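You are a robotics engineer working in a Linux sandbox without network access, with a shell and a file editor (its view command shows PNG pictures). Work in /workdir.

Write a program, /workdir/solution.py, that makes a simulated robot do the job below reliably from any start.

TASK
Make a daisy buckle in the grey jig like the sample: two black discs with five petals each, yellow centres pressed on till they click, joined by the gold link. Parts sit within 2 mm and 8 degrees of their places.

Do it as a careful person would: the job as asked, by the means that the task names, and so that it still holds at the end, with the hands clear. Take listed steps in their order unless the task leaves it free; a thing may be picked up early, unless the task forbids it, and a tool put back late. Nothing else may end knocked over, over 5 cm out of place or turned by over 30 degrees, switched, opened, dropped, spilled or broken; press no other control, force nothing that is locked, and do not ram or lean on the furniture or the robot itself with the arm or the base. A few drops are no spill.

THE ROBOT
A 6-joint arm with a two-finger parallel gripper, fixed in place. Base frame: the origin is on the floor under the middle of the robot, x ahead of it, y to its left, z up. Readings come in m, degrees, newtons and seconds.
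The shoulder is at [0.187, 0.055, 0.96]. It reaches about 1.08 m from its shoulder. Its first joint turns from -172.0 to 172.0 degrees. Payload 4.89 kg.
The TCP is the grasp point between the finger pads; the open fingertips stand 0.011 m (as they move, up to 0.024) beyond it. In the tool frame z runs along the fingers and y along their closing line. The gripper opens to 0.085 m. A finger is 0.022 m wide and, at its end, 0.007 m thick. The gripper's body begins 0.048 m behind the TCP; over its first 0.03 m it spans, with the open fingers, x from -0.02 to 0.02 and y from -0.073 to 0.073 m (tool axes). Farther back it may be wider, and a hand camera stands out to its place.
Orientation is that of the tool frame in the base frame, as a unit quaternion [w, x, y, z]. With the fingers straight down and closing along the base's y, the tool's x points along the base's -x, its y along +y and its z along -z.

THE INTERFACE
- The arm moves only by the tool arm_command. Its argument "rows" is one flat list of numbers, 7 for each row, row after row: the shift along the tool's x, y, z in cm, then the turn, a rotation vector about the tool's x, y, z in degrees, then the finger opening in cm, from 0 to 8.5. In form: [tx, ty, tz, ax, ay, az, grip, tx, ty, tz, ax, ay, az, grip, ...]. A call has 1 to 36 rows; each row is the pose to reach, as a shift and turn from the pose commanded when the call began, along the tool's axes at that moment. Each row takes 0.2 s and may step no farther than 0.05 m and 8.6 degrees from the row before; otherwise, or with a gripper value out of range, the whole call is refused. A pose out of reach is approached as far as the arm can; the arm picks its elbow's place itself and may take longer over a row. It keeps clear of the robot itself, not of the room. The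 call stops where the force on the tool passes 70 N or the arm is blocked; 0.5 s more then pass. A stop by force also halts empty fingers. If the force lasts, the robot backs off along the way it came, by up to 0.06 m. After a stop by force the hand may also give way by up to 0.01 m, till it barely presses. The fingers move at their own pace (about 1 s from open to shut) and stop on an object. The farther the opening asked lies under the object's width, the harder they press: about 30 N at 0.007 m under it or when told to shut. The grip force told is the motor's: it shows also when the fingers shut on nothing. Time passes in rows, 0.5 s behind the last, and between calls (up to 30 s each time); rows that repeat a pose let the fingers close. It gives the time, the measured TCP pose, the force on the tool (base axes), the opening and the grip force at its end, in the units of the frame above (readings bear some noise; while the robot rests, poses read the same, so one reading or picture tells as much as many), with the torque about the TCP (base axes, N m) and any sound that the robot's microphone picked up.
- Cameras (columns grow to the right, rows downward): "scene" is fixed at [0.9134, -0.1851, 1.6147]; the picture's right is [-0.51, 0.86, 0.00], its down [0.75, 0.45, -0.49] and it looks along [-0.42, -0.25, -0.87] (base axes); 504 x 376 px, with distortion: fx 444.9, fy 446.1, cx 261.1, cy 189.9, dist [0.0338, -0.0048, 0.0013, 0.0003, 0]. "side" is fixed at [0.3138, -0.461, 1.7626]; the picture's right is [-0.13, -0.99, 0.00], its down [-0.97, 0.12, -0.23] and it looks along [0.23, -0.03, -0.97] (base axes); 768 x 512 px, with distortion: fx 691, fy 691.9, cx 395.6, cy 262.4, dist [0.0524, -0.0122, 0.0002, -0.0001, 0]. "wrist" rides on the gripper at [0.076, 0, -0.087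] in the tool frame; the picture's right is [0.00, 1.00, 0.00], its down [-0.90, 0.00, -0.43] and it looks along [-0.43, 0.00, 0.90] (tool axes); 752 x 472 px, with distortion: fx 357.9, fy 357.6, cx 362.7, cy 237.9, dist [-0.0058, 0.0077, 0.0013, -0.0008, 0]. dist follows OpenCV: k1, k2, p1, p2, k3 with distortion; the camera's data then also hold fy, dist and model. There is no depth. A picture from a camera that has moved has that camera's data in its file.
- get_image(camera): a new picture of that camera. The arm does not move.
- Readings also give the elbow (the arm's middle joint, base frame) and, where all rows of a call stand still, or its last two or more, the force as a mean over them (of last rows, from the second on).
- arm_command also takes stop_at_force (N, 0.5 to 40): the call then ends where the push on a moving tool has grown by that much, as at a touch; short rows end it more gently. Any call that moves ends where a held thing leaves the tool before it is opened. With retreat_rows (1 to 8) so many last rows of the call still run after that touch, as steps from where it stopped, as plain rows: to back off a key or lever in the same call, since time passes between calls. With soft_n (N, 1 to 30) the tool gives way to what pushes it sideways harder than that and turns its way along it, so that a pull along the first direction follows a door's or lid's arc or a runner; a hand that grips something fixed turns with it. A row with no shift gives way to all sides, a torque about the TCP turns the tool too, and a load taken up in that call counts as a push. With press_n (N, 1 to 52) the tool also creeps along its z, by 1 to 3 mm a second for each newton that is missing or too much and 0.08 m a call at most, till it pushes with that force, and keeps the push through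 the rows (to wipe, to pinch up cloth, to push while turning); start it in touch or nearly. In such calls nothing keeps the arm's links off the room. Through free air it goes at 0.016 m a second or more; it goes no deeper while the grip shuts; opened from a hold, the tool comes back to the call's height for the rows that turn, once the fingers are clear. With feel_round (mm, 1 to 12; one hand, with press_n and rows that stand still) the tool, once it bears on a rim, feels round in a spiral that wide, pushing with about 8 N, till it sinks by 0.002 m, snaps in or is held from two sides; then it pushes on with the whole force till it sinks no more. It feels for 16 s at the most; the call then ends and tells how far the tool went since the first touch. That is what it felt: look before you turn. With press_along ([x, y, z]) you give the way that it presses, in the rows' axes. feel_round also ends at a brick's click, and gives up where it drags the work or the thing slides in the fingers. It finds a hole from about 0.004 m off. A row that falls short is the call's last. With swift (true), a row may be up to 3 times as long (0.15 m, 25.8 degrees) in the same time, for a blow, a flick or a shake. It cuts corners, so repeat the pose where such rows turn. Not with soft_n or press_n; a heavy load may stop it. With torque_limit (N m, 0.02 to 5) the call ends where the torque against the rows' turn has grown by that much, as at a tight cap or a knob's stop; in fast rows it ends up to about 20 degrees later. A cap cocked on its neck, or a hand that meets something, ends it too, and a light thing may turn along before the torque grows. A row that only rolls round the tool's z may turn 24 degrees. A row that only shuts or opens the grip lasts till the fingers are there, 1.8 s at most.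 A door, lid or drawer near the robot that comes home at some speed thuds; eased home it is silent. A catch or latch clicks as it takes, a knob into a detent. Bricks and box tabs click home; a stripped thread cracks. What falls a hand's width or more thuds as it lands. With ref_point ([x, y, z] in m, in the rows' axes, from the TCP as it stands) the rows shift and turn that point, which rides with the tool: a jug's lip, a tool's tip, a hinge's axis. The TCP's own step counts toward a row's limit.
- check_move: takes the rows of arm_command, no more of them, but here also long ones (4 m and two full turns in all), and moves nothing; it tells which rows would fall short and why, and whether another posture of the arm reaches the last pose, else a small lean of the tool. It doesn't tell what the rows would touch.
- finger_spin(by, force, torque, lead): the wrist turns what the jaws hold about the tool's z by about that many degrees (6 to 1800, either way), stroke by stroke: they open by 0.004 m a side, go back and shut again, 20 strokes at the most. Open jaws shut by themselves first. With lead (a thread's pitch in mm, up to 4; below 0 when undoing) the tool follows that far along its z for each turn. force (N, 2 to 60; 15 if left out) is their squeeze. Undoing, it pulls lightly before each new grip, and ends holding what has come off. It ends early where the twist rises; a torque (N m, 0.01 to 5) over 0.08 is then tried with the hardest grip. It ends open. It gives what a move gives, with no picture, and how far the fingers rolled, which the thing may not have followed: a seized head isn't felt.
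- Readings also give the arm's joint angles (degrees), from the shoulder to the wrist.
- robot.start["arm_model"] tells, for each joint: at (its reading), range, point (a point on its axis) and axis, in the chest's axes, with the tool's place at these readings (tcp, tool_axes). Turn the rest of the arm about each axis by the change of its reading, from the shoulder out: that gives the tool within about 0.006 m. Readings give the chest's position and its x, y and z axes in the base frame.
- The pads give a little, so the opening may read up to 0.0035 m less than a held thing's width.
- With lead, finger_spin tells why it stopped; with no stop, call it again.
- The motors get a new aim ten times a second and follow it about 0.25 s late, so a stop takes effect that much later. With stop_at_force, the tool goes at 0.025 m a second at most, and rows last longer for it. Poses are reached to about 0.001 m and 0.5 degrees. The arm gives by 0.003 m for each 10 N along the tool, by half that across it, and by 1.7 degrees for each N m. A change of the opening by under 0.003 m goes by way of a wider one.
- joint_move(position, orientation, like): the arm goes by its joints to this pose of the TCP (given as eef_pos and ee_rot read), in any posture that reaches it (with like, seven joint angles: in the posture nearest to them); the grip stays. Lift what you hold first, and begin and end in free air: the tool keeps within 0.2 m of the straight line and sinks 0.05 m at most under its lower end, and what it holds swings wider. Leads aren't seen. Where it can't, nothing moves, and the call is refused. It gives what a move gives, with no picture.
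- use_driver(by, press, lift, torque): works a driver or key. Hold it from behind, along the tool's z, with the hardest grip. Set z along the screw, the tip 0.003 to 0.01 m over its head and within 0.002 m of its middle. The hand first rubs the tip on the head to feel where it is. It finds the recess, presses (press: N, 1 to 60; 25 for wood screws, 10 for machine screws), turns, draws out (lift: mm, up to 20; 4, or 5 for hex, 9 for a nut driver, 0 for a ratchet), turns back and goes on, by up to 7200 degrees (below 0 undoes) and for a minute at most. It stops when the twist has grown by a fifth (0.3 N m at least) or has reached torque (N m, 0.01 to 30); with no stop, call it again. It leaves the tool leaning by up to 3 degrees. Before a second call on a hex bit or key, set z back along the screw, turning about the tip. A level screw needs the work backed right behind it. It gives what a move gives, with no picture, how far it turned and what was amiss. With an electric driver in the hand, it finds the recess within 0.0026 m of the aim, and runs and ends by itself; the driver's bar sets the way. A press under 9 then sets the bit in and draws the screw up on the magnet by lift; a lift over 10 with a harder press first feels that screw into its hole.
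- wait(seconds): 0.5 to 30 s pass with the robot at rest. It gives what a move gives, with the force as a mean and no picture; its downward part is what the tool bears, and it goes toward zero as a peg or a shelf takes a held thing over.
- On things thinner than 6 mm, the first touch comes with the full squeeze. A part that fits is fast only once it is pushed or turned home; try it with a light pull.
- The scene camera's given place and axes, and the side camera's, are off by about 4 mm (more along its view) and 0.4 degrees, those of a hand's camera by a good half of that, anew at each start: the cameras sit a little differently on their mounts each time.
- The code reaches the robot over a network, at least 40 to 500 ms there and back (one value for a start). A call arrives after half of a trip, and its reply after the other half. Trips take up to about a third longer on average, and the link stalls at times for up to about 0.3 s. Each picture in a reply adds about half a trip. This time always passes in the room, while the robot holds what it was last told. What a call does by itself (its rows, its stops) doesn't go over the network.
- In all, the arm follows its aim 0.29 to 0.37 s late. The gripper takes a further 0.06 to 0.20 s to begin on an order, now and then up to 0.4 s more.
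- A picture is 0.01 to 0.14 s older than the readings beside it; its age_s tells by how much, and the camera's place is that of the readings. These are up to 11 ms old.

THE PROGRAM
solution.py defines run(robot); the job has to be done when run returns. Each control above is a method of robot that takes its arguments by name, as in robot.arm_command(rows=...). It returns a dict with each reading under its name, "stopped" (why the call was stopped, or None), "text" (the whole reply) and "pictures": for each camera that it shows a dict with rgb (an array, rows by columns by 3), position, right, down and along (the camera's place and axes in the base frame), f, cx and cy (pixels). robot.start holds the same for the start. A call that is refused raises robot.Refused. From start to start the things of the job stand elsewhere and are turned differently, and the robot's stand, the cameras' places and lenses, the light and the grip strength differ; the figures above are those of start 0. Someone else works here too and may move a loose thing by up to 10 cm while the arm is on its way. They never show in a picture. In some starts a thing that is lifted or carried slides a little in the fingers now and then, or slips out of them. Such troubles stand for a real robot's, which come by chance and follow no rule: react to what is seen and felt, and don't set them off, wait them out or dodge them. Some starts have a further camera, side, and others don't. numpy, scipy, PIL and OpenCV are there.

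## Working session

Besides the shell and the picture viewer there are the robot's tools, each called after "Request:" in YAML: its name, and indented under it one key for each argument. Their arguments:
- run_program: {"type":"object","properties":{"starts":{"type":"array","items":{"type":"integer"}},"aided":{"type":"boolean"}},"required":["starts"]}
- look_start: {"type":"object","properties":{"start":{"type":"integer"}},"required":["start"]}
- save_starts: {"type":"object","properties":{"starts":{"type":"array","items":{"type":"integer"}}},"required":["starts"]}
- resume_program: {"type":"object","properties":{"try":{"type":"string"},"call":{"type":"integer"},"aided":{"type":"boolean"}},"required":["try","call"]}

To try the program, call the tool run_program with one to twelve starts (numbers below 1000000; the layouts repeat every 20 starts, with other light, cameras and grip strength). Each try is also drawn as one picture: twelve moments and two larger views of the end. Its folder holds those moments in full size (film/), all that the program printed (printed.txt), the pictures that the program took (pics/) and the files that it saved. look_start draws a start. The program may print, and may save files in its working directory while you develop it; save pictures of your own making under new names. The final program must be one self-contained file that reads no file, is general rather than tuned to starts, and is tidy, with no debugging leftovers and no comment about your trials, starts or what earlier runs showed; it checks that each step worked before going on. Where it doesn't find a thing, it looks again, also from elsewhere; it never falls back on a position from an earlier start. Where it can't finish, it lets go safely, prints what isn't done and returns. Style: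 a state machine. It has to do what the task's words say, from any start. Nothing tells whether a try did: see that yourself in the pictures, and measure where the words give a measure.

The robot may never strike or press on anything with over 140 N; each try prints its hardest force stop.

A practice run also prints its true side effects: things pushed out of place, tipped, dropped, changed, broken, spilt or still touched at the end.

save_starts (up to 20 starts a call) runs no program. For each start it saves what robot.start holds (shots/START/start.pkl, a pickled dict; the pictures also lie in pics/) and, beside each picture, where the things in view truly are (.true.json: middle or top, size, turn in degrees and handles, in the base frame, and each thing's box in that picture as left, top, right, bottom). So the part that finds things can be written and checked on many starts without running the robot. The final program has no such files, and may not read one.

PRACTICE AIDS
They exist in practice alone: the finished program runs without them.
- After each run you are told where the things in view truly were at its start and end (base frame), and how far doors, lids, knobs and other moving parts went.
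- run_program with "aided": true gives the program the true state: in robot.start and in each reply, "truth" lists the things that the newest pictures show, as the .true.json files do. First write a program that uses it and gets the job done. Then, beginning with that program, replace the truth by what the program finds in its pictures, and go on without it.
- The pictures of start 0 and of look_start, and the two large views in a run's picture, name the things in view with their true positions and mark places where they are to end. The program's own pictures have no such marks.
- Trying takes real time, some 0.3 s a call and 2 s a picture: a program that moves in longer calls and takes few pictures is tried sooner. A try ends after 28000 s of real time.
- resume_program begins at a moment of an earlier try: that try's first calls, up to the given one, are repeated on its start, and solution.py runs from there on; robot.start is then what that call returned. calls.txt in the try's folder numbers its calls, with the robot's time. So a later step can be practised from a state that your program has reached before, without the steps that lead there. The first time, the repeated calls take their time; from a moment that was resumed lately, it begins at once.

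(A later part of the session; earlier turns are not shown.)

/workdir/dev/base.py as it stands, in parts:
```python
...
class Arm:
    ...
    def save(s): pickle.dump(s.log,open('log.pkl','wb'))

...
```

View /workdir/runs/025_start219/film.png

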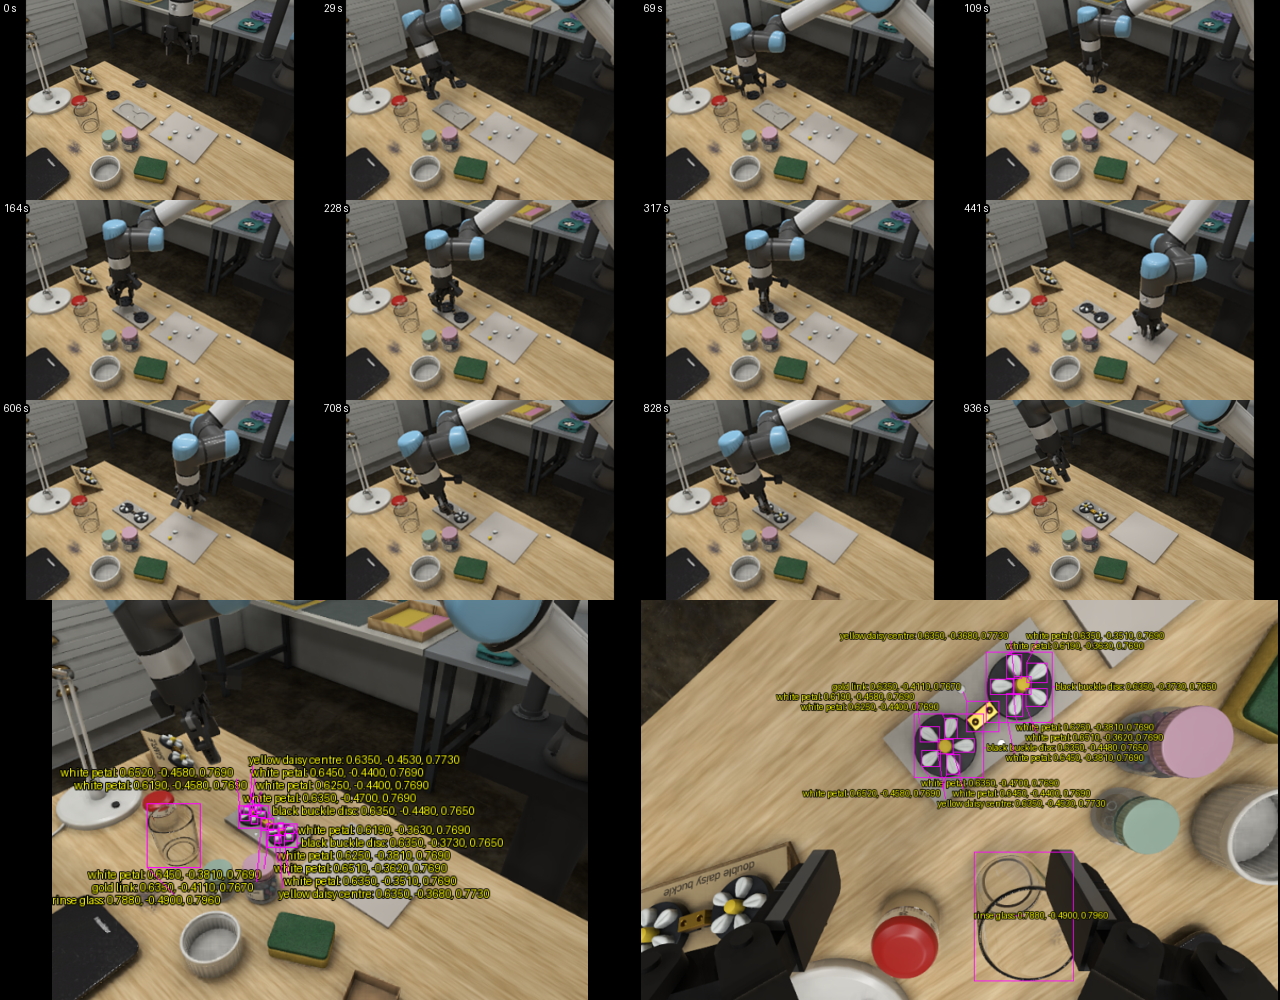

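```bash
cd /workdir && cat src/p5_job.py
```

```text
# ---------------------------------------------------------------- the job

SURVEYS = [(-90, -30, range(-270, 400, 110)),      # camera heading, line before the jig, stations along it
           (90, -10, range(-160, 520, 110)),
           (0, 20, range(-250, 500, 120)),
           (-60, -90, range(-250, 500, 120))]
# The offsets from its seat at which a part is tried, one after another.
FEELING = [Pose.level(0 * UP, 0)] + [
    Pose.level(radius * heading(first + angle), twist * sign)
    for radius, first, twist in ((0.8, 0, 0), (1.3, 45, 0), (0.5, 45, 2.5), (1.7, 0, 0), (0.3, 0, 4.5))
    for angle, sign in ((0, 1), (180, 1), (90, -1), (270, -1))]
AROUND = np.array([0, -45, 45, -90, 90, -135, 135, 180])
TRAVEL_HEIGHTS = (50, 70, 95, 130, 165)        # of the fingertips over the table
AIM_OFF = np.array([-0.4, 0.0, 0.0])           # the hand has to aim this much short of a seat as it is seen
SLANT_ERROR = 0.4       # a held part seems this much farther from the camera than it is
MOST_SETBACKS = 40
MOST_TRANSFERS = 80
MOST_SURVEYS = 12       # without a part being seated


class Job:
    """The state machine. Each state is a method that does one step, checks it and returns the next state."""

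    def __init__(self, robot):
        self.arm = Arm(robot)
        self.fixed_cameras = [name for name in robot.start["pictures"] if name != "wrist"]
        self.refused = robot.Refused
        self.mount = np.zeros(6)
        self.offsets = []
        self.place = self.planner = None
        self.rough_jig = None
        self.part = None          # the part in work
        self.transfer = None      # where it is going, while it is between the fingers
        self.touched = []         # the seats that have to be looked at again
        self.setbacks = self.transfers = self.surveys = 0

    def run(self):
        state = self.find_jig
        while state:
            debug(self, "STATE", state.__name__)  # DBG
            try:
                state = state()
            except (Setback, self.refused) as setback:
                print("Setback:", setback)
                self.setbacks += 1
                state = self.recover if self.setbacks <= MOST_SETBACKS else self.finish
                if self.setbacks > MOST_SETBACKS + 3:
                    return self.report()

    # ---- getting about

    def above(self, pose, height):
        """The pose raised till the fingertips are that high over the table, and drawn in to within reach."""
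        lowest = pose(fingertips(self.arm.width))[:, 2].min()
        if lowest > TABLE + height - 6:
            return pose
        raised = pose.shifted((TABLE + height - lowest) * UP)
        inward = unit(at_height(self.arm.kinematics.points[0] - pose.p, 0))
        nearer = (raised.shifted(step * inward) for step in (0, 4, 8, 16, 32, -16, -32, 64))
        return next((pose for pose in nearer if self.arm.reaches(pose)), raised)

    def is_clear(self, pose, height):
        """Whether the hand keeps that high over the table and off the clutter."""
        points = pose(hand_points(self.arm.width))
        if self.place is None:
            return points[:, 2].min() > TABLE + 80
        return points[:, 2].min() > TABLE + height and self.place.is_clear(points)

    def way_is_clear(self, start, end):
        ends = [self.arm.kinematics.solve(pose) for pose in (start, end)]
        if ends[0] is None or ends[1] is None:
            return False
        steps = 4 + int(np.abs(ends[1] - ends[0]).max() / 6 + spacing(start.p, end.p) / 20)
        return all(self.is_clear(self.arm.kinematics.forward(joints)[0], 39) for joints in np.linspace(*ends, steps))

    def rise(self, height=TRAVEL_HEIGHTS[0]):
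        """Lift the hand straight out of the work, and on to that height."""
        arm = self.arm
        goal = self.above(arm.aim, height)
        if not arm.reaches(goal):
            arm.shift(goal.p - arm.aim.p, 20.0)
            return
        if spacing(goal.p, arm.aim.p) > 1 and arm.reaches(arm.aim.shifted(20 * UP)):
            arm.move(arm.aim.shifted(20 * UP))
        if goal is not arm.aim:
            arm.move(goal)

    def travel(self, goal):
        """Go up, across and down, as low as the things on the table allow."""
        for height in TRAVEL_HEIGHTS if self.place else TRAVEL_HEIGHTS[-2:]:
            over_goal = self.above(goal, height)
            if self.way_is_clear(self.above(self.arm.aim, height), over_goal):
                break
        if height > 70 and self.place: debug(self, "travel at", height)  # DBG
        self.rise(height)
        if over_goal is not goal:
            self.arm.move(over_goal)
            if self.place and not self.is_clear(goal, 0):
                self.feel_way(goal)
        self.arm.move(goal)

    def feel_way(self, goal):
        """Go straight to the pose, slowly enough to stop at a touch."""
        self.arm.shift(goal.p - self.arm.aim.p, 4.0, stop_at_force=5.0)
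        if self.arm.stopped:
            raise Setback("the hand came down on something")

    def view(self):
        """A picture from the hand, set in the frame of the arm's readings."""
        picture = dict(self.arm.picture())
        self.offsets.append(np.array(picture["position"]) - self.arm.pose(CAMERA_AT) / 1000)
        picture["position"] = picture["position"] - np.median(self.offsets, axis=0)
        debug_view(self, picture)  # DBG
        return View(picture, self.mount, self.arm.width)

    def view_from(self, poses):
        """A picture from the first of these poses that the hand can take; else None."""
        for pose in poses:
            if self.is_clear(pose, 44) and self.arm.reaches(pose):
                self.travel(pose)
                return self.view()
        return None

    def look(self, point, yaws, leans, distance):
        """A picture with the point in its middle."""
        return self.view_from(
            Pose(point + 12 * heading(yaw) - R @ (CAMERA_AT + (distance + farther) * CAMERA_ALONG), R)
            for farther, lean, yaw in product((0, 12, 45, 95), leans, yaws) for R in [hand_down(yaw, lean)])

    def look_down(self, point):
        """A picture from straight above the point, in which no side walls blur the outlines."""
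        yaws = self.outward(point) + AROUND
        view = self.view_from(Pose(point + height * UP - R @ CAMERA_AT, R)
                              for height, lean, yaw in product((170, 182, 215, 260), (15, 25, 7), yaws)
                              for R in [hand_down(yaw, lean)])
        return view or self.look_aslant(point)

    def look_aslant(self, point):
        return self.look(point, self.outward(point) + AROUND, (5, -5, -15, -25), 170)

    def look_at_seat(self, seat):
        view = self.look_down(self.place.seat_pose(seat).p)
        if view is None:
            raise Setback("the hand cannot come to where it has to look")
        return view

    def outward(self, point):
        return bearing(point - self.arm.kinematics.points[0])

    def overview(self, middle, number):
        yaw, line, stations = SURVEYS[number % len(SURVEYS)]
        self.arm.grip(0)
        views = [self.look(middle + (line, y, 0), (yaw, 0.7 * yaw), (20, 10, 0, -10, -20), 300) for y in stations]
        return [view for view in views if view]

    # ---- states

    def find_jig(self):
        """Find the jig roughly, with a fixed camera or else from above."""
        ahead = np.array([650.0, -350.0, TABLE])
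        cameras = self.fixed_cameras + [None]
        camera = cameras[self.setbacks % len(cameras)]
        views = [View(self.arm.picture(camera))] if camera else self.overview(ahead, self.setbacks)
        self.rough_jig, clearness = Plan(ahead, (350, 450), 3.0).find_slab(views, JIG_HALF, JIG_TOP)
        debug(self, "rough", self.rough_jig and self.rough_jig.p, clearness)  # DBG
        if clearness < 0.25:
            raise Setback("the jig does not show")
        return self.measure_jig

    def measure_jig(self):
        """Measure the jig from many sides, which also tells how the camera sits on the hand."""
        survey = self.overview(self.rough_jig.p, 0)
        jig, _ = Plan(self.rough_jig.p, (260, 450), 3.0).find_slab(survey, JIG_HALF, JIG_TOP)
        if jig is None:
            raise Setback("the jig is not where it seemed to be")
        self.arm.grip(85)
        out = self.outward(jig.p)
        ways = (out - 130, 10, 230), (-90, 25, 200), (-90, 0, 190), (out, -25, 190), (0, 0, 190), (70, 10, 190)
        close = [self.look(jig.p + JIG_TOP * UP, (yaw,), (lean, lean - 8, lean - 16), distance)
                 for yaw, lean, distance in ways]
        views = survey + [view for view in close if view]
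        found = fit(JIG_EDGES, jig, views, reaches=(12, 9, 6, 4), mount=np.zeros(6))
        found = fit(JIG_EDGES, found.pose, views, reaches=(3, 2, 1.5), mount=found.mount)
        debug(self, "jig", found.pose.p, found.pose.yaw, found.score, found.mount, len(views))  # DBG
        if found.score < 0.55:
            raise Setback("the jig's edges do not match")
        self.mount = found.mount
        self.place = Workplace(found.pose)
        self.planner = Planner(self.arm, self.place)
        self.take_stock(survey, views[len(survey):])
        return self.choose

    def take_stock(self, views, further=()):
        place = self.place
        place.find_tile(views)
        for view in (*views, *further):
            place.carve(view)
        place.loose = place.search(views, Plan(place.jig.p + (-15, 65, 0), (205, 470), 1.5), 8)
        place.map_clutter()
        debug_parts(self)  # DBG

    def survey(self):
        """Look over the table again, each time from elsewhere."""
        self.surveys += 1
        self.take_stock(self.overview(self.place.jig.p, self.surveys))
        self.touched = self.place.discs
        return self.check_jig

    def choose(self):
        """Decide what to do next: clear the jig of strays, press a centre home or fetch the next part."""
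        place = self.place
        strays = [part for part in place.loose if place.on_jig(part.pose.p)]
        seat = next((seat for seat in place.seats if not seat.filled or seat.kind is CENTRE and not seat.clicked), None)
        if not (seat or strays):
            return self.finish
        if not strays and seat.filled:
            return self.press
        parts = strays or [part for part in place.loose if part.kind.tint == seat.kind.tint
                           and (part.kind is seat.kind or not part.sure)
                           and (self.surveys or part.score > 0.6 or not place.among_supplies(part.pose.p))]
        if not parts:
            return self.survey if self.surveys < MOST_SURVEYS else self.finish
        self.part = max(parts, key=lambda part: part.score - 0.3 * place.among_supplies(part.pose.p))
        return self.inspect

    def recognise(self, view):
        """The part in work as the picture shows it; None if it does not."""
        if view is None:
            return None
        place, point, tint = self.place, self.part.pose.p, self.part.kind.tint
        view = place.without_seated(view, tint)
        part = identify(view, tint, point, place.floor)
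        debug_part(self, f"inspect {place.shows(view, part)}", part, view)  # DBG
        least = 0.65 if place.among_supplies(point) else 0.15 if place.on_buckle(part.pose.p) else 0.45
        return part if part.score > least and place.shows(view, part) else None

    def inspect(self):
        """Look at the part from close above, and from its sides too if it lies on one."""
        place, point, tint = self.place, self.part.pose.p, self.part.kind.tint
        place.loose = [part for part in place.loose if part is not self.part]
        self.arm.grip(68 if tint == BLACK else 22)
        view = self.look_down(point)
        part = self.recognise(view)
        if part is None and tint == YELLOW:      # gold may mirror a lamp
            view = self.look_aslant(point)
            part = self.recognise(view)
        if part is None:
            return self.choose
        level = self.part.level or place.lies_level(part)
        if part.lie == "side" and level:
            sides = [self.look(part.pose.p, part.pose.yaw + 90 + turned + np.array([0, 25, -25]), (-14, -6, -22), 160)
                     for turned in side_turns(part.kind)]
            part = find_top(part, view, [side for side in sides if side])
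            for other in sides: other and debug_part(self, "again", part, other)  # DBG
        part.sure, part.level = True, level
        place.loose = [other for other in place.loose if not same_thing(part, other)] + [part]
        place.map_clutter()
        self.part = part
        return self.pick if self.open_seats(part.kind) or place.on_jig(part.pose.p) else self.choose

    def open_seats(self, kind):
        """The empty seats for this kind, if it is its turn. The farther pocket is filled first."""
        empty = [seat for seat in self.place.seats if not seat.filled]
        return [seat for seat in empty[:1 if kind is DISC else None] if seat.kind is kind is empty[0].kind]

    def pick(self):
        """Take hold of the part, if it is still there, and lift it."""
        arm, part = self.arm, self.part
        self.transfers += 1
        if self.transfers > MOST_TRANSFERS:
            return self.finish
        self.place.loose = [other for other in self.place.loose if other is not part]
        transfer = self.planner.plan(part, self.open_seats(part.kind))
        grasp = transfer.grasp
        debug(self, "plan", "seat" if transfer.seat else "roll" if transfer.swings else "down", "lean", round(np.degrees(np.arcsin(grasp.hand.R[2, 0]))), "cost", grasp.cost, "w", grasp.width, grasp.opening, "yaw", bearing(-grasp.hand.R[:, 0]), "to", transfer.release.p, bearing(-transfer.release.R[:, 0]))  # DBG
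        arm.grip(grasp.opening)
        self.travel(grasp.hand.shifted(25 * UP))
        view = self.place.without_seated(self.view(), part.kind.tint)
        still = fit(part.kind.shape, part.pose, [view], channels=part.kind.channels)
        debug_part(self, f"pre seen {still.seen:.2f} d {spacing(still.pose.p, part.pose.p):.2f} shows {self.place.shows(view, part)}", Part(part.kind, still.pose, part.lie, still.score), view)  # DBG
        if still.score < min(0.32, 0.5 * part.score) or spacing(still.pose.p, part.pose.p) > 3:
            raise Setback(f"the {part.kind.name} has gone from its place")
        if self.place.on_jig(part.pose.p):
            self.touched = self.place.discs
        self.feel_way(grasp.hand.shifted(2 * UP))
        arm.settle(grasp.hand)
        self.transfer = transfer
        arm.grip(grasp.shut)
        debug(self, "grip", arm.width, "want", grasp.width, "err", arm.pose.p - grasp.hand.p, arm.force)  # DBG
        if not self.holding():
            self.give_up_grip(f"the fingers did not get hold of the {part.kind.name}")
        held = arm.pose.inverse() @ part.pose
        grasp.held = Pose(held.p * (1, 0, 1) + grasp.held.p * (0, 1, 0), held.R)
        if transfer.swings:
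            return self.roll
        if not transfer.seat:
            arm.shift(8 * UP, 2.0, stop_at_force=10.0)
            if arm.stopped:
                self.give_up_grip(f"the {part.kind.name} does not come free")
        self.rise()
        self.check_grip()
        if transfer.seat and abs(arm.width - grasp.width) > 2.0:
            raise Setback(f"the {part.kind.name} sits askew in the fingers")
        return self.insert if transfer.seat else self.set_down

    def give_up_grip(self, reason):
        self.arm.grip(self.transfer.grasp.opening)
        self.transfer = None
        raise Setback(reason)

    def holding(self):
        return self.transfer is not None and self.arm.width > self.arm.opening + 2.5

    def check_grip(self):
        if not self.holding():
            raise Setback(f"the {self.part.kind.name} is not between the fingers")

    def measure_grip(self):
        """See where the part sits between the fingers, and allow for a small slide or twist."""
        arm, kind, grasp = self.arm, self.part.kind, self.transfer.grasp
        expected = arm.pose @ grasp.held
        view = self.view()
        seen = fit(kind.shape, expected, [view], reaches=(6, 4, 2, 1.5), channels=kind.channels)
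        twist = 0.0 if kind is CENTRE else wrap(seen.pose.yaw - expected.yaw)
        debug_part(self, f"hand seen {seen.seen:.2f} d {np.round((seen.pose.p - expected.p) @ arm.pose.R, 2)} yaw {twist:.1f} w {arm.width:.1f}", Part(kind, seen.pose, "upright", seen.score), view)  # DBG
        least = (0.7 if kind is PETAL else 0.4) - 0.08 * self.planner.failures
        if seen.score < least or spacing(seen.pose.p, expected.p) > 2.2 or abs(twist) > 8:
            raise Setback(f"the {kind.name} has slid in the fingers")
        if seen.score > (0.6 if kind is DISC else 0.75):
            along = unit(at_height(arm.pose.R[:, 0], 0))
            slide = (seen.pose.p - expected.p) @ along + SLANT_ERROR
            grasp.held = arm.pose.inverse() @ Pose(expected.p + 0.8 * slide * along, rot("z", 0.7 * twist) @ expected.R)

    def insert(self):
        """Carry the part to its seat and feel it into place."""
        arm, kind = self.arm, self.part.kind
        grasp, seat, goal = self.transfer.grasp, self.transfer.seat, self.transfer.target
        self.travel(self.transfer.release.shifted(14 * UP))
        self.check_grip()
        self.measure_grip()
        start = kind.entry + 1.7
        self.touched = {DISC: [seat], LINK: [seat] + seat.on}.get(kind, seat.on)
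        for offset in FEELING:
            arm.settle((goal @ offset @ grasp.held.inverse()).shifted(AIM_OFF + start * UP))
            at = arm.pose(grasp.held.p) - goal.p  # DBG
            arm.lower(start - kind.sunk + 2.3)
            self.check_grip()
            debug(self, "feel", kind.name, np.round((*offset.p[:2], offset.yaw), 1), "from", at @ goal.R, "to", (arm.pose(grasp.held.p) - goal.p) @ goal.R, arm.stopped and 1)  # DBG
            if arm.pose(grasp.held.p)[2] < goal.p[2] + kind.sunk:
                break
        else:
            raise Setback(f"the {kind.name} does not go into its place")
        arm.grip(grasp.width + (8 if kind is DISC else 4))
        seat.filled, seat.found, self.transfer = True, goal, None
        self.surveys = 0
        self.planner.succeeded()
        self.rise()
        return self.check_jig

    def let_go(self):
        """Lower the held part on to the table and open the fingers."""
        arm, grasp = self.arm, self.transfer.grasp
        self.check_grip()
        arm.lower(HOVER + 2)
        debug(self, "down", arm.stopped and 1, arm.pose.p - self.transfer.release.p, arm.width)  # DBG
        self.part = Part(self.part.kind, Pose.level(at_height(arm.pose(grasp.held.p), TABLE + 5), 0), level=True)
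        arm.grip(min(arm.width + 9, 85))
        self.transfer = None

    def set_down(self):
        """Put the held part on a free spot of the table, and have another look at it there."""
        self.travel(self.transfer.release.shifted(HOVER * UP))
        self.let_go()
        self.rise()
        self.place.loose.append(self.part)
        return self.check_jig if self.touched else self.inspect

    def roll(self):
        """Tip the held part over just above the table, and have another look at it."""
        arm, grasp, swings = self.arm, self.transfer.grasp, self.transfer.swings
        arm.shift((self.transfer.target.p[2] + HOVER - grasp.part.pose.p[2]) * UP)
        for R in swings:
            self.check_grip()
            arm.swing(R, grasp.held.p)
        self.let_go()
        arm.shift(30 * UP)
        arm.swing(swings[0], grasp.held.p)
        return self.inspect

    def press(self):
        """Press a centre home with the shut fingertips, till it clicks."""
        arm, place = self.arm, self.place
        seat = next(seat for seat in place.seats if seat.kind is CENTRE and seat.filled and not seat.clicked)
        top = place.seat_pose(seat).p + 6.1 * UP
        hands = [Pose(top + finger_reach(0) * UP, hand_down(self.outward(top) + turned, lean))
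                 for lean in (0, -5) for turned in (0, 45, -45)]
        hand = next((hand for hand in hands if self.planner.workable(hand)), hands[-1])
        arm.grip(0)
        for force in (15.0, 28.0):
            self.travel(hand.shifted(8 * UP))
            arm.snapped = False
            arm.lower(8 + 0.45 * force, force)
            high = arm.pose.p[2] - hand.p[2]
            debug(self, "press", high, arm.force, arm.stopped and 1, arm.snapped)  # DBG
            if arm.snapped:
                break
        self.rise()
        if high > 1.0:
            seat.filled = False
            raise Setback("a centre does not click home")
        seat.clicked, self.touched = True, seat.on
        return self.check_jig

    def sits(self, seat, view):
        """Whether the picture shows the seat's part sitting right; if so, notes where."""
        kind, pose = seat.kind, self.place.seat_pose(seat)
        found = fit(SUNK_SHAPES.get(kind, kind.shape), seat.found if kind is DISC else pose, [view])
        turned = 0 if kind is CENTRE else abs(wrap(found.pose.yaw - pose.yaw))
        right = (found.score > (0.6 if kind is DISC else 0.4) and spacing(found.pose.p, pose.p) < 1.9 and turned < 8
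                 and (kind is DISC or self.place.is_coloured(view, Part(kind, found.pose))))
        debug_seat(self, seat, found, pose, turned, view, right)  # DBG
        if right and found.seen > 0.9:
            seat.found = found.pose
        return right

    def sits_after_all(self, seat):
        """Look at a doubtful part again: from straight above, and aslant if a reflection may have bleached it."""
        if self.sits(seat, self.look_at_seat(seat)):
            return True
        view = self.look_aslant(seat.found.p) if seat.kind.tint == YELLOW else None
        return view is not None and self.sits(seat, view)

    def check_jig(self):
        """See that the parts where the hand has worked sit right, and that nothing else lies on the jig."""
        place, views = self.place, []
        for site in self.touched:
            views.append(self.look_at_seat(site))
            for seat in place.seats:
                if seat.filled and (seat is site or seat.on == [site]) and not self.sits(seat, views[-1]):
                    seat.filled = place.is_laden(seat, views) or self.sits_after_all(seat)
                    seat.clicked &= seat.filled
        strays = place.strays(views)
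        for part in strays: debug_part(self, "stray", part, views[0])  # DBG
        place.loose, self.touched = distinct(strays + place.loose), []
        return self.choose

    def recover(self):
        """After a setback: put down what is held, come clear and look again."""
        arm = self.arm
        if self.place is None:
            return self.find_jig
        self.planner.failures += 1
        arm.shift(12 * UP)
        self.rise()
        if self.transfer and not self.holding():
            arm.grip(0)      # a part that has twisted may still hang between the fingers
        if self.holding():
            self.transfer = self.planner.setting_down(self.transfer.grasp) or self.transfer
            return self.set_down
        self.transfer = None
        return self.survey

    def finish(self):
        """Let go of anything held and bring the hand clear of the work."""
        if self.holding():
            self.recover()()
        self.rise(170)
        self.arm.grip(85)
        return self.report

    def report(self):
        seats = self.place.seats if self.place else []
        missing = [seat.kind.name for seat in seats if not seat.filled or seat.kind is CENTRE and not seat.clicked]
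        if missing:
            print("Not done:", ", ".join(f"{missing.count(name)} x {name}" for name in dict.fromkeys(missing)))
        else:
            print("The buckle is assembled." if seats else "Not done: the jig was not found.")
        debug_end(self)  # DBG


def run(robot):
    Job(robot).run()
```

```bash
cd /workdir && grep -n "snapped" src/p1_base.py; for d in runs/024_start*; do echo "$d: $(grep -h ' press ' $d/log.txt | grep -v STATE | sed 's/.*press//' | tr '\n' '|')"; done; diff <(sed -n '/def press/,/def sits(/p' sol_024.py | grep -v DBG) <(sed -n '/def press/,/def sits(/p' solution.py) && echo "press code same"
```

```text
175:        self.snapped = False      # whether a click was heard since this was last cleared
186:        self.snapped |= "snap" in str(reply.get("heard"))
runs/024_start200:  0.20 [-0.4 -0.1  2.1] 1 True| -0.40 [-2.1  2.1 14. ] None True|
runs/024_start201:  0.20 [-0.7  0.2  1.6] 1 True| -0.30 [-1.2  2.3 14.5] None True|
runs/024_start202:  -0.20 [-1.6  3.  12.8] None True| 0.00 [-2.   2.  12.4] None True|
runs/024_start203:  -0.20 [-2.4  1.9 13.6] None True| -0.20 [-2.   2.6 11.9] None True|
runs/024_start204:  -0.20 [-2.7  1.3 12.5] None True| -0.30 [-1.5  2.2 11. ] None True|
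runs/024_start205:  -0.20 [-3.2  3.7 12.1] None True| -0.20 [-2.1  1.6 13. ] None True|
runs/024_start206:  -0.20 [-2.2  2.  14.6] None True| -0.20 [-1.7  1.8 14. ] None True|
runs/024_start207:  -0.20 [-0.4  1.8 12.1] None True| -0.20 [-2.1  2.2 12.5] None True|
runs/024_start208:  -0.20 [-2.4  2.5 11.8] None True| -0.30 [-1.8  3.  11. ] None True|
runs/024_start209:  -0.10 [ 0.8  0.9 13. ] None True| -0.20 [-1.8  2.4 12.7] None True|
runs/024_start210:  -0.30 [-2.1  2.3 12.7] None True| -0.20 [-1.6  2.6 12.3] None True|
runs/024_start211:  -0.30 [-2.4  2.3 12.8] None True| -0.40 [-1.4  2.6 14.1] None True|
press code same
```

```bash
cd /workdir && cat src/p1_base.py | sed -n '/class Arm/,$p'; ls runs/025_start219/pics | head -5; ls runs/025_start219/pics | wc -l; ls runs/025_start219/film
```

```text
class Arm:
    """The robot's controls, with the latest readings."""

    def __init__(self, robot):
        self.robot = robot
        self.kinematics = Kinematics(robot.start)
        self.snapped = False      # whether a click was heard since this was last cleared
        self.note(robot.start)
        self.aim = self.pose
        self.opening = min(self.width, 85.0)

    def note(self, reply):
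        w, x, y, z = reply["ee_rot"]
        self.pose = Pose(1000 * np.array(reply["eef_pos"]), Rotation.from_quat([x, y, z, w]).as_matrix())
        self.width = 1000 * reply["gripper_width"]
        self.force = np.array(reply["force"])  # DBG
        self.stopped = reply["stopped"]
        self.snapped |= "snap" in str(reply.get("heard"))
        if reply.get("heard"): print("heard", reply["heard"])  # DBG

    def reaches(self, *poses):
        """Whether the arm can go through the poses without its wrist having to wind back."""
        joints = [self.kinematics.solve(pose) for pose in poses]
        return all(angles is not None for angles in joints) and np.all(abs(np.diff(joints, axis=0)) < 120)

    def move(self, goal):
        """Go to the pose by the joints, which is the arm's most exact way of moving."""
        joints = self.kinematics.solve(goal, margin=0.5)
        if joints is None:
            raise Setback("a pose is out of reach")
        like = np.zeros(7)
        like[self.kinematics.used] = joints
        x, y, z, w = Rotation.from_matrix(goal.R).as_quat().tolist()
        self.note(self.robot.joint_move(position=(goal.p / 1000).tolist(), orientation=[w, x, y, z],
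                                        like=like.tolist()))
        self.aim = self.pose if self.stopped else goal
        if self.stopped:
            raise Setback("a move was stopped: " + self.stopped)

    def settle(self, goal, within=0.3):
        """Go to the pose and correct what the readings show amiss at the fingertips."""
        tips = finger_reach(0) * UP
        self.move(goal)
        for _ in range(2):
            error = at_height(goal(tips) - self.pose(tips), 0)
            if np.linalg.norm(error) < within:
                break
            self.move(self.aim.shifted(error))

    def shift(self, shift, step=10.0, **options):
        """Move in a straight line by the shift."""
        count = int(np.clip(np.ceil(np.linalg.norm(shift) / step), 1, 36))
        local = self.aim.R.T @ shift / 10
        rows = [[*(local * k / count), 0, 0, 0, self.opening / 10] for k in range(1, count + 1)]
        self.note(self.robot.arm_command(rows=np.ravel(rows).tolist(), **options))
        self.aim = Pose(self.pose.p, self.aim.R) if self.stopped else self.aim.shifted(shift)

    def swing(self, R, pivot):
        """Turn to the orientation R about a point of the tool's frame."""
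        way = self.aim.swung(R, pivot, 7.0)
        steps = [self.aim.inverse() @ pose for pose in way]
        rows = [[*step.p / 10, *turn_between(np.eye(3), step.R), self.opening / 10] for step in steps]
        self.note(self.robot.arm_command(rows=np.ravel(rows).tolist()))
        self.aim = self.pose if self.stopped else way[-1]
        if self.stopped:
            raise Setback("a turn was stopped: " + self.stopped)

    def lower(self, depth, force=3.0):
        """Sink gently by the depth, or till something pushes back with that force."""
        self.shift(-depth * UP, 1.0, stop_at_force=force, soft_n=10)

    def grip(self, opening):
        if abs(opening - self.opening) > 0.9:
            self.opening = opening
            self.note(self.robot.arm_command(rows=[0, 0, 0, 0, 0, 0, opening / 10]))

    def picture(self, camera="wrist"):
        return self.robot.get_image(camera=camera)["pictures"][camera]


class Setback(Exception):
    """A step did not work; the job looks again and goes on from what it finds."""
000_scene.json
000_scene.png
000_side.json
000_side.png
000_wrist.json
244
00_0s.png
01_29s.png
02_69s.png
03_109s.png
04_164s.png
05_228s.png
06_317s.png
07_441s.png
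08_606s.png
09_708s.png
10_828s.png
11_936s.png
```

```bash
cd /workdir && grep -n get_image runs/025_start219/calls.txt | sed -n 14,40p; ls runs/025_start219/pics | grep png | sed -n 16,42p | tr '\n' ' '
python3 - <<'E'
from PIL import Image, ImageDraw
import glob
fs=sorted(glob.glob('/workdir/runs/025_start219/pics/*wrist.png'))[14:50]
W,H=251,157
im=Image.new('RGB',(6*W,6*H))
for i,f in enumerate(fs):
    t=Image.open(f).convert('RGB').resize((W,H))
    ImageDraw.Draw(t).text((2,2),f.split('/')[-1][:3],fill=(255,0,255))
    im.paste(t,((i%6)*W,(i//6)*H))
im.save('/workdir/v/s219.png')
E
```

```text
40:40 46.7 s get_image
44:44 60.3 s get_image
48:48 65.4 s get_image
57:57 77.9 s get_image
65:65 89.3 s get_image
68:68 93.4 s get_image
71:71 99.1 s get_image
81:81 115.9 s get_image
83:83 117.6 s get_image
85:85 119.9 s get_image
87:87 121.4 s get_image
89:89 122.9 s get_image
91:91 125.5 s get_image
93:93 127.2 s get_image
96:96 137.8 s get_image
98:98 139.4 s get_image
103:103 148.4 s get_image
106:106 154.5 s get_image
113:113 164.8 s get_image
190:190 262.5 s get_image
192:192 264.1 s get_image
194:194 265.8 s get_image
196:196 267.4 s get_image
198:198 269.0 s get_image
200:200 270.6 s get_image
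202:202 272.1 s get_image
205:205 283.4 s get_image
043_wrist.png 048_wrist.png 053_wrist.png 058_wrist.png 069_wrist.png 079_wrist.png 082_wrist.png 086_wrist.png 099_wrist.png 101_wrist.png 103_wrist.png 105_wrist.png 108_wrist.png 110_wrist.png 112_wrist.png 116_wrist.png 118_wrist.png 124_wrist.png 128_wrist.png 136_wrist.png 221_wrist.png 223_wrist.png 225_wrist.png 227_wrist.png 229_wrist.png 232_wrist.png 234_wrist.png 
```

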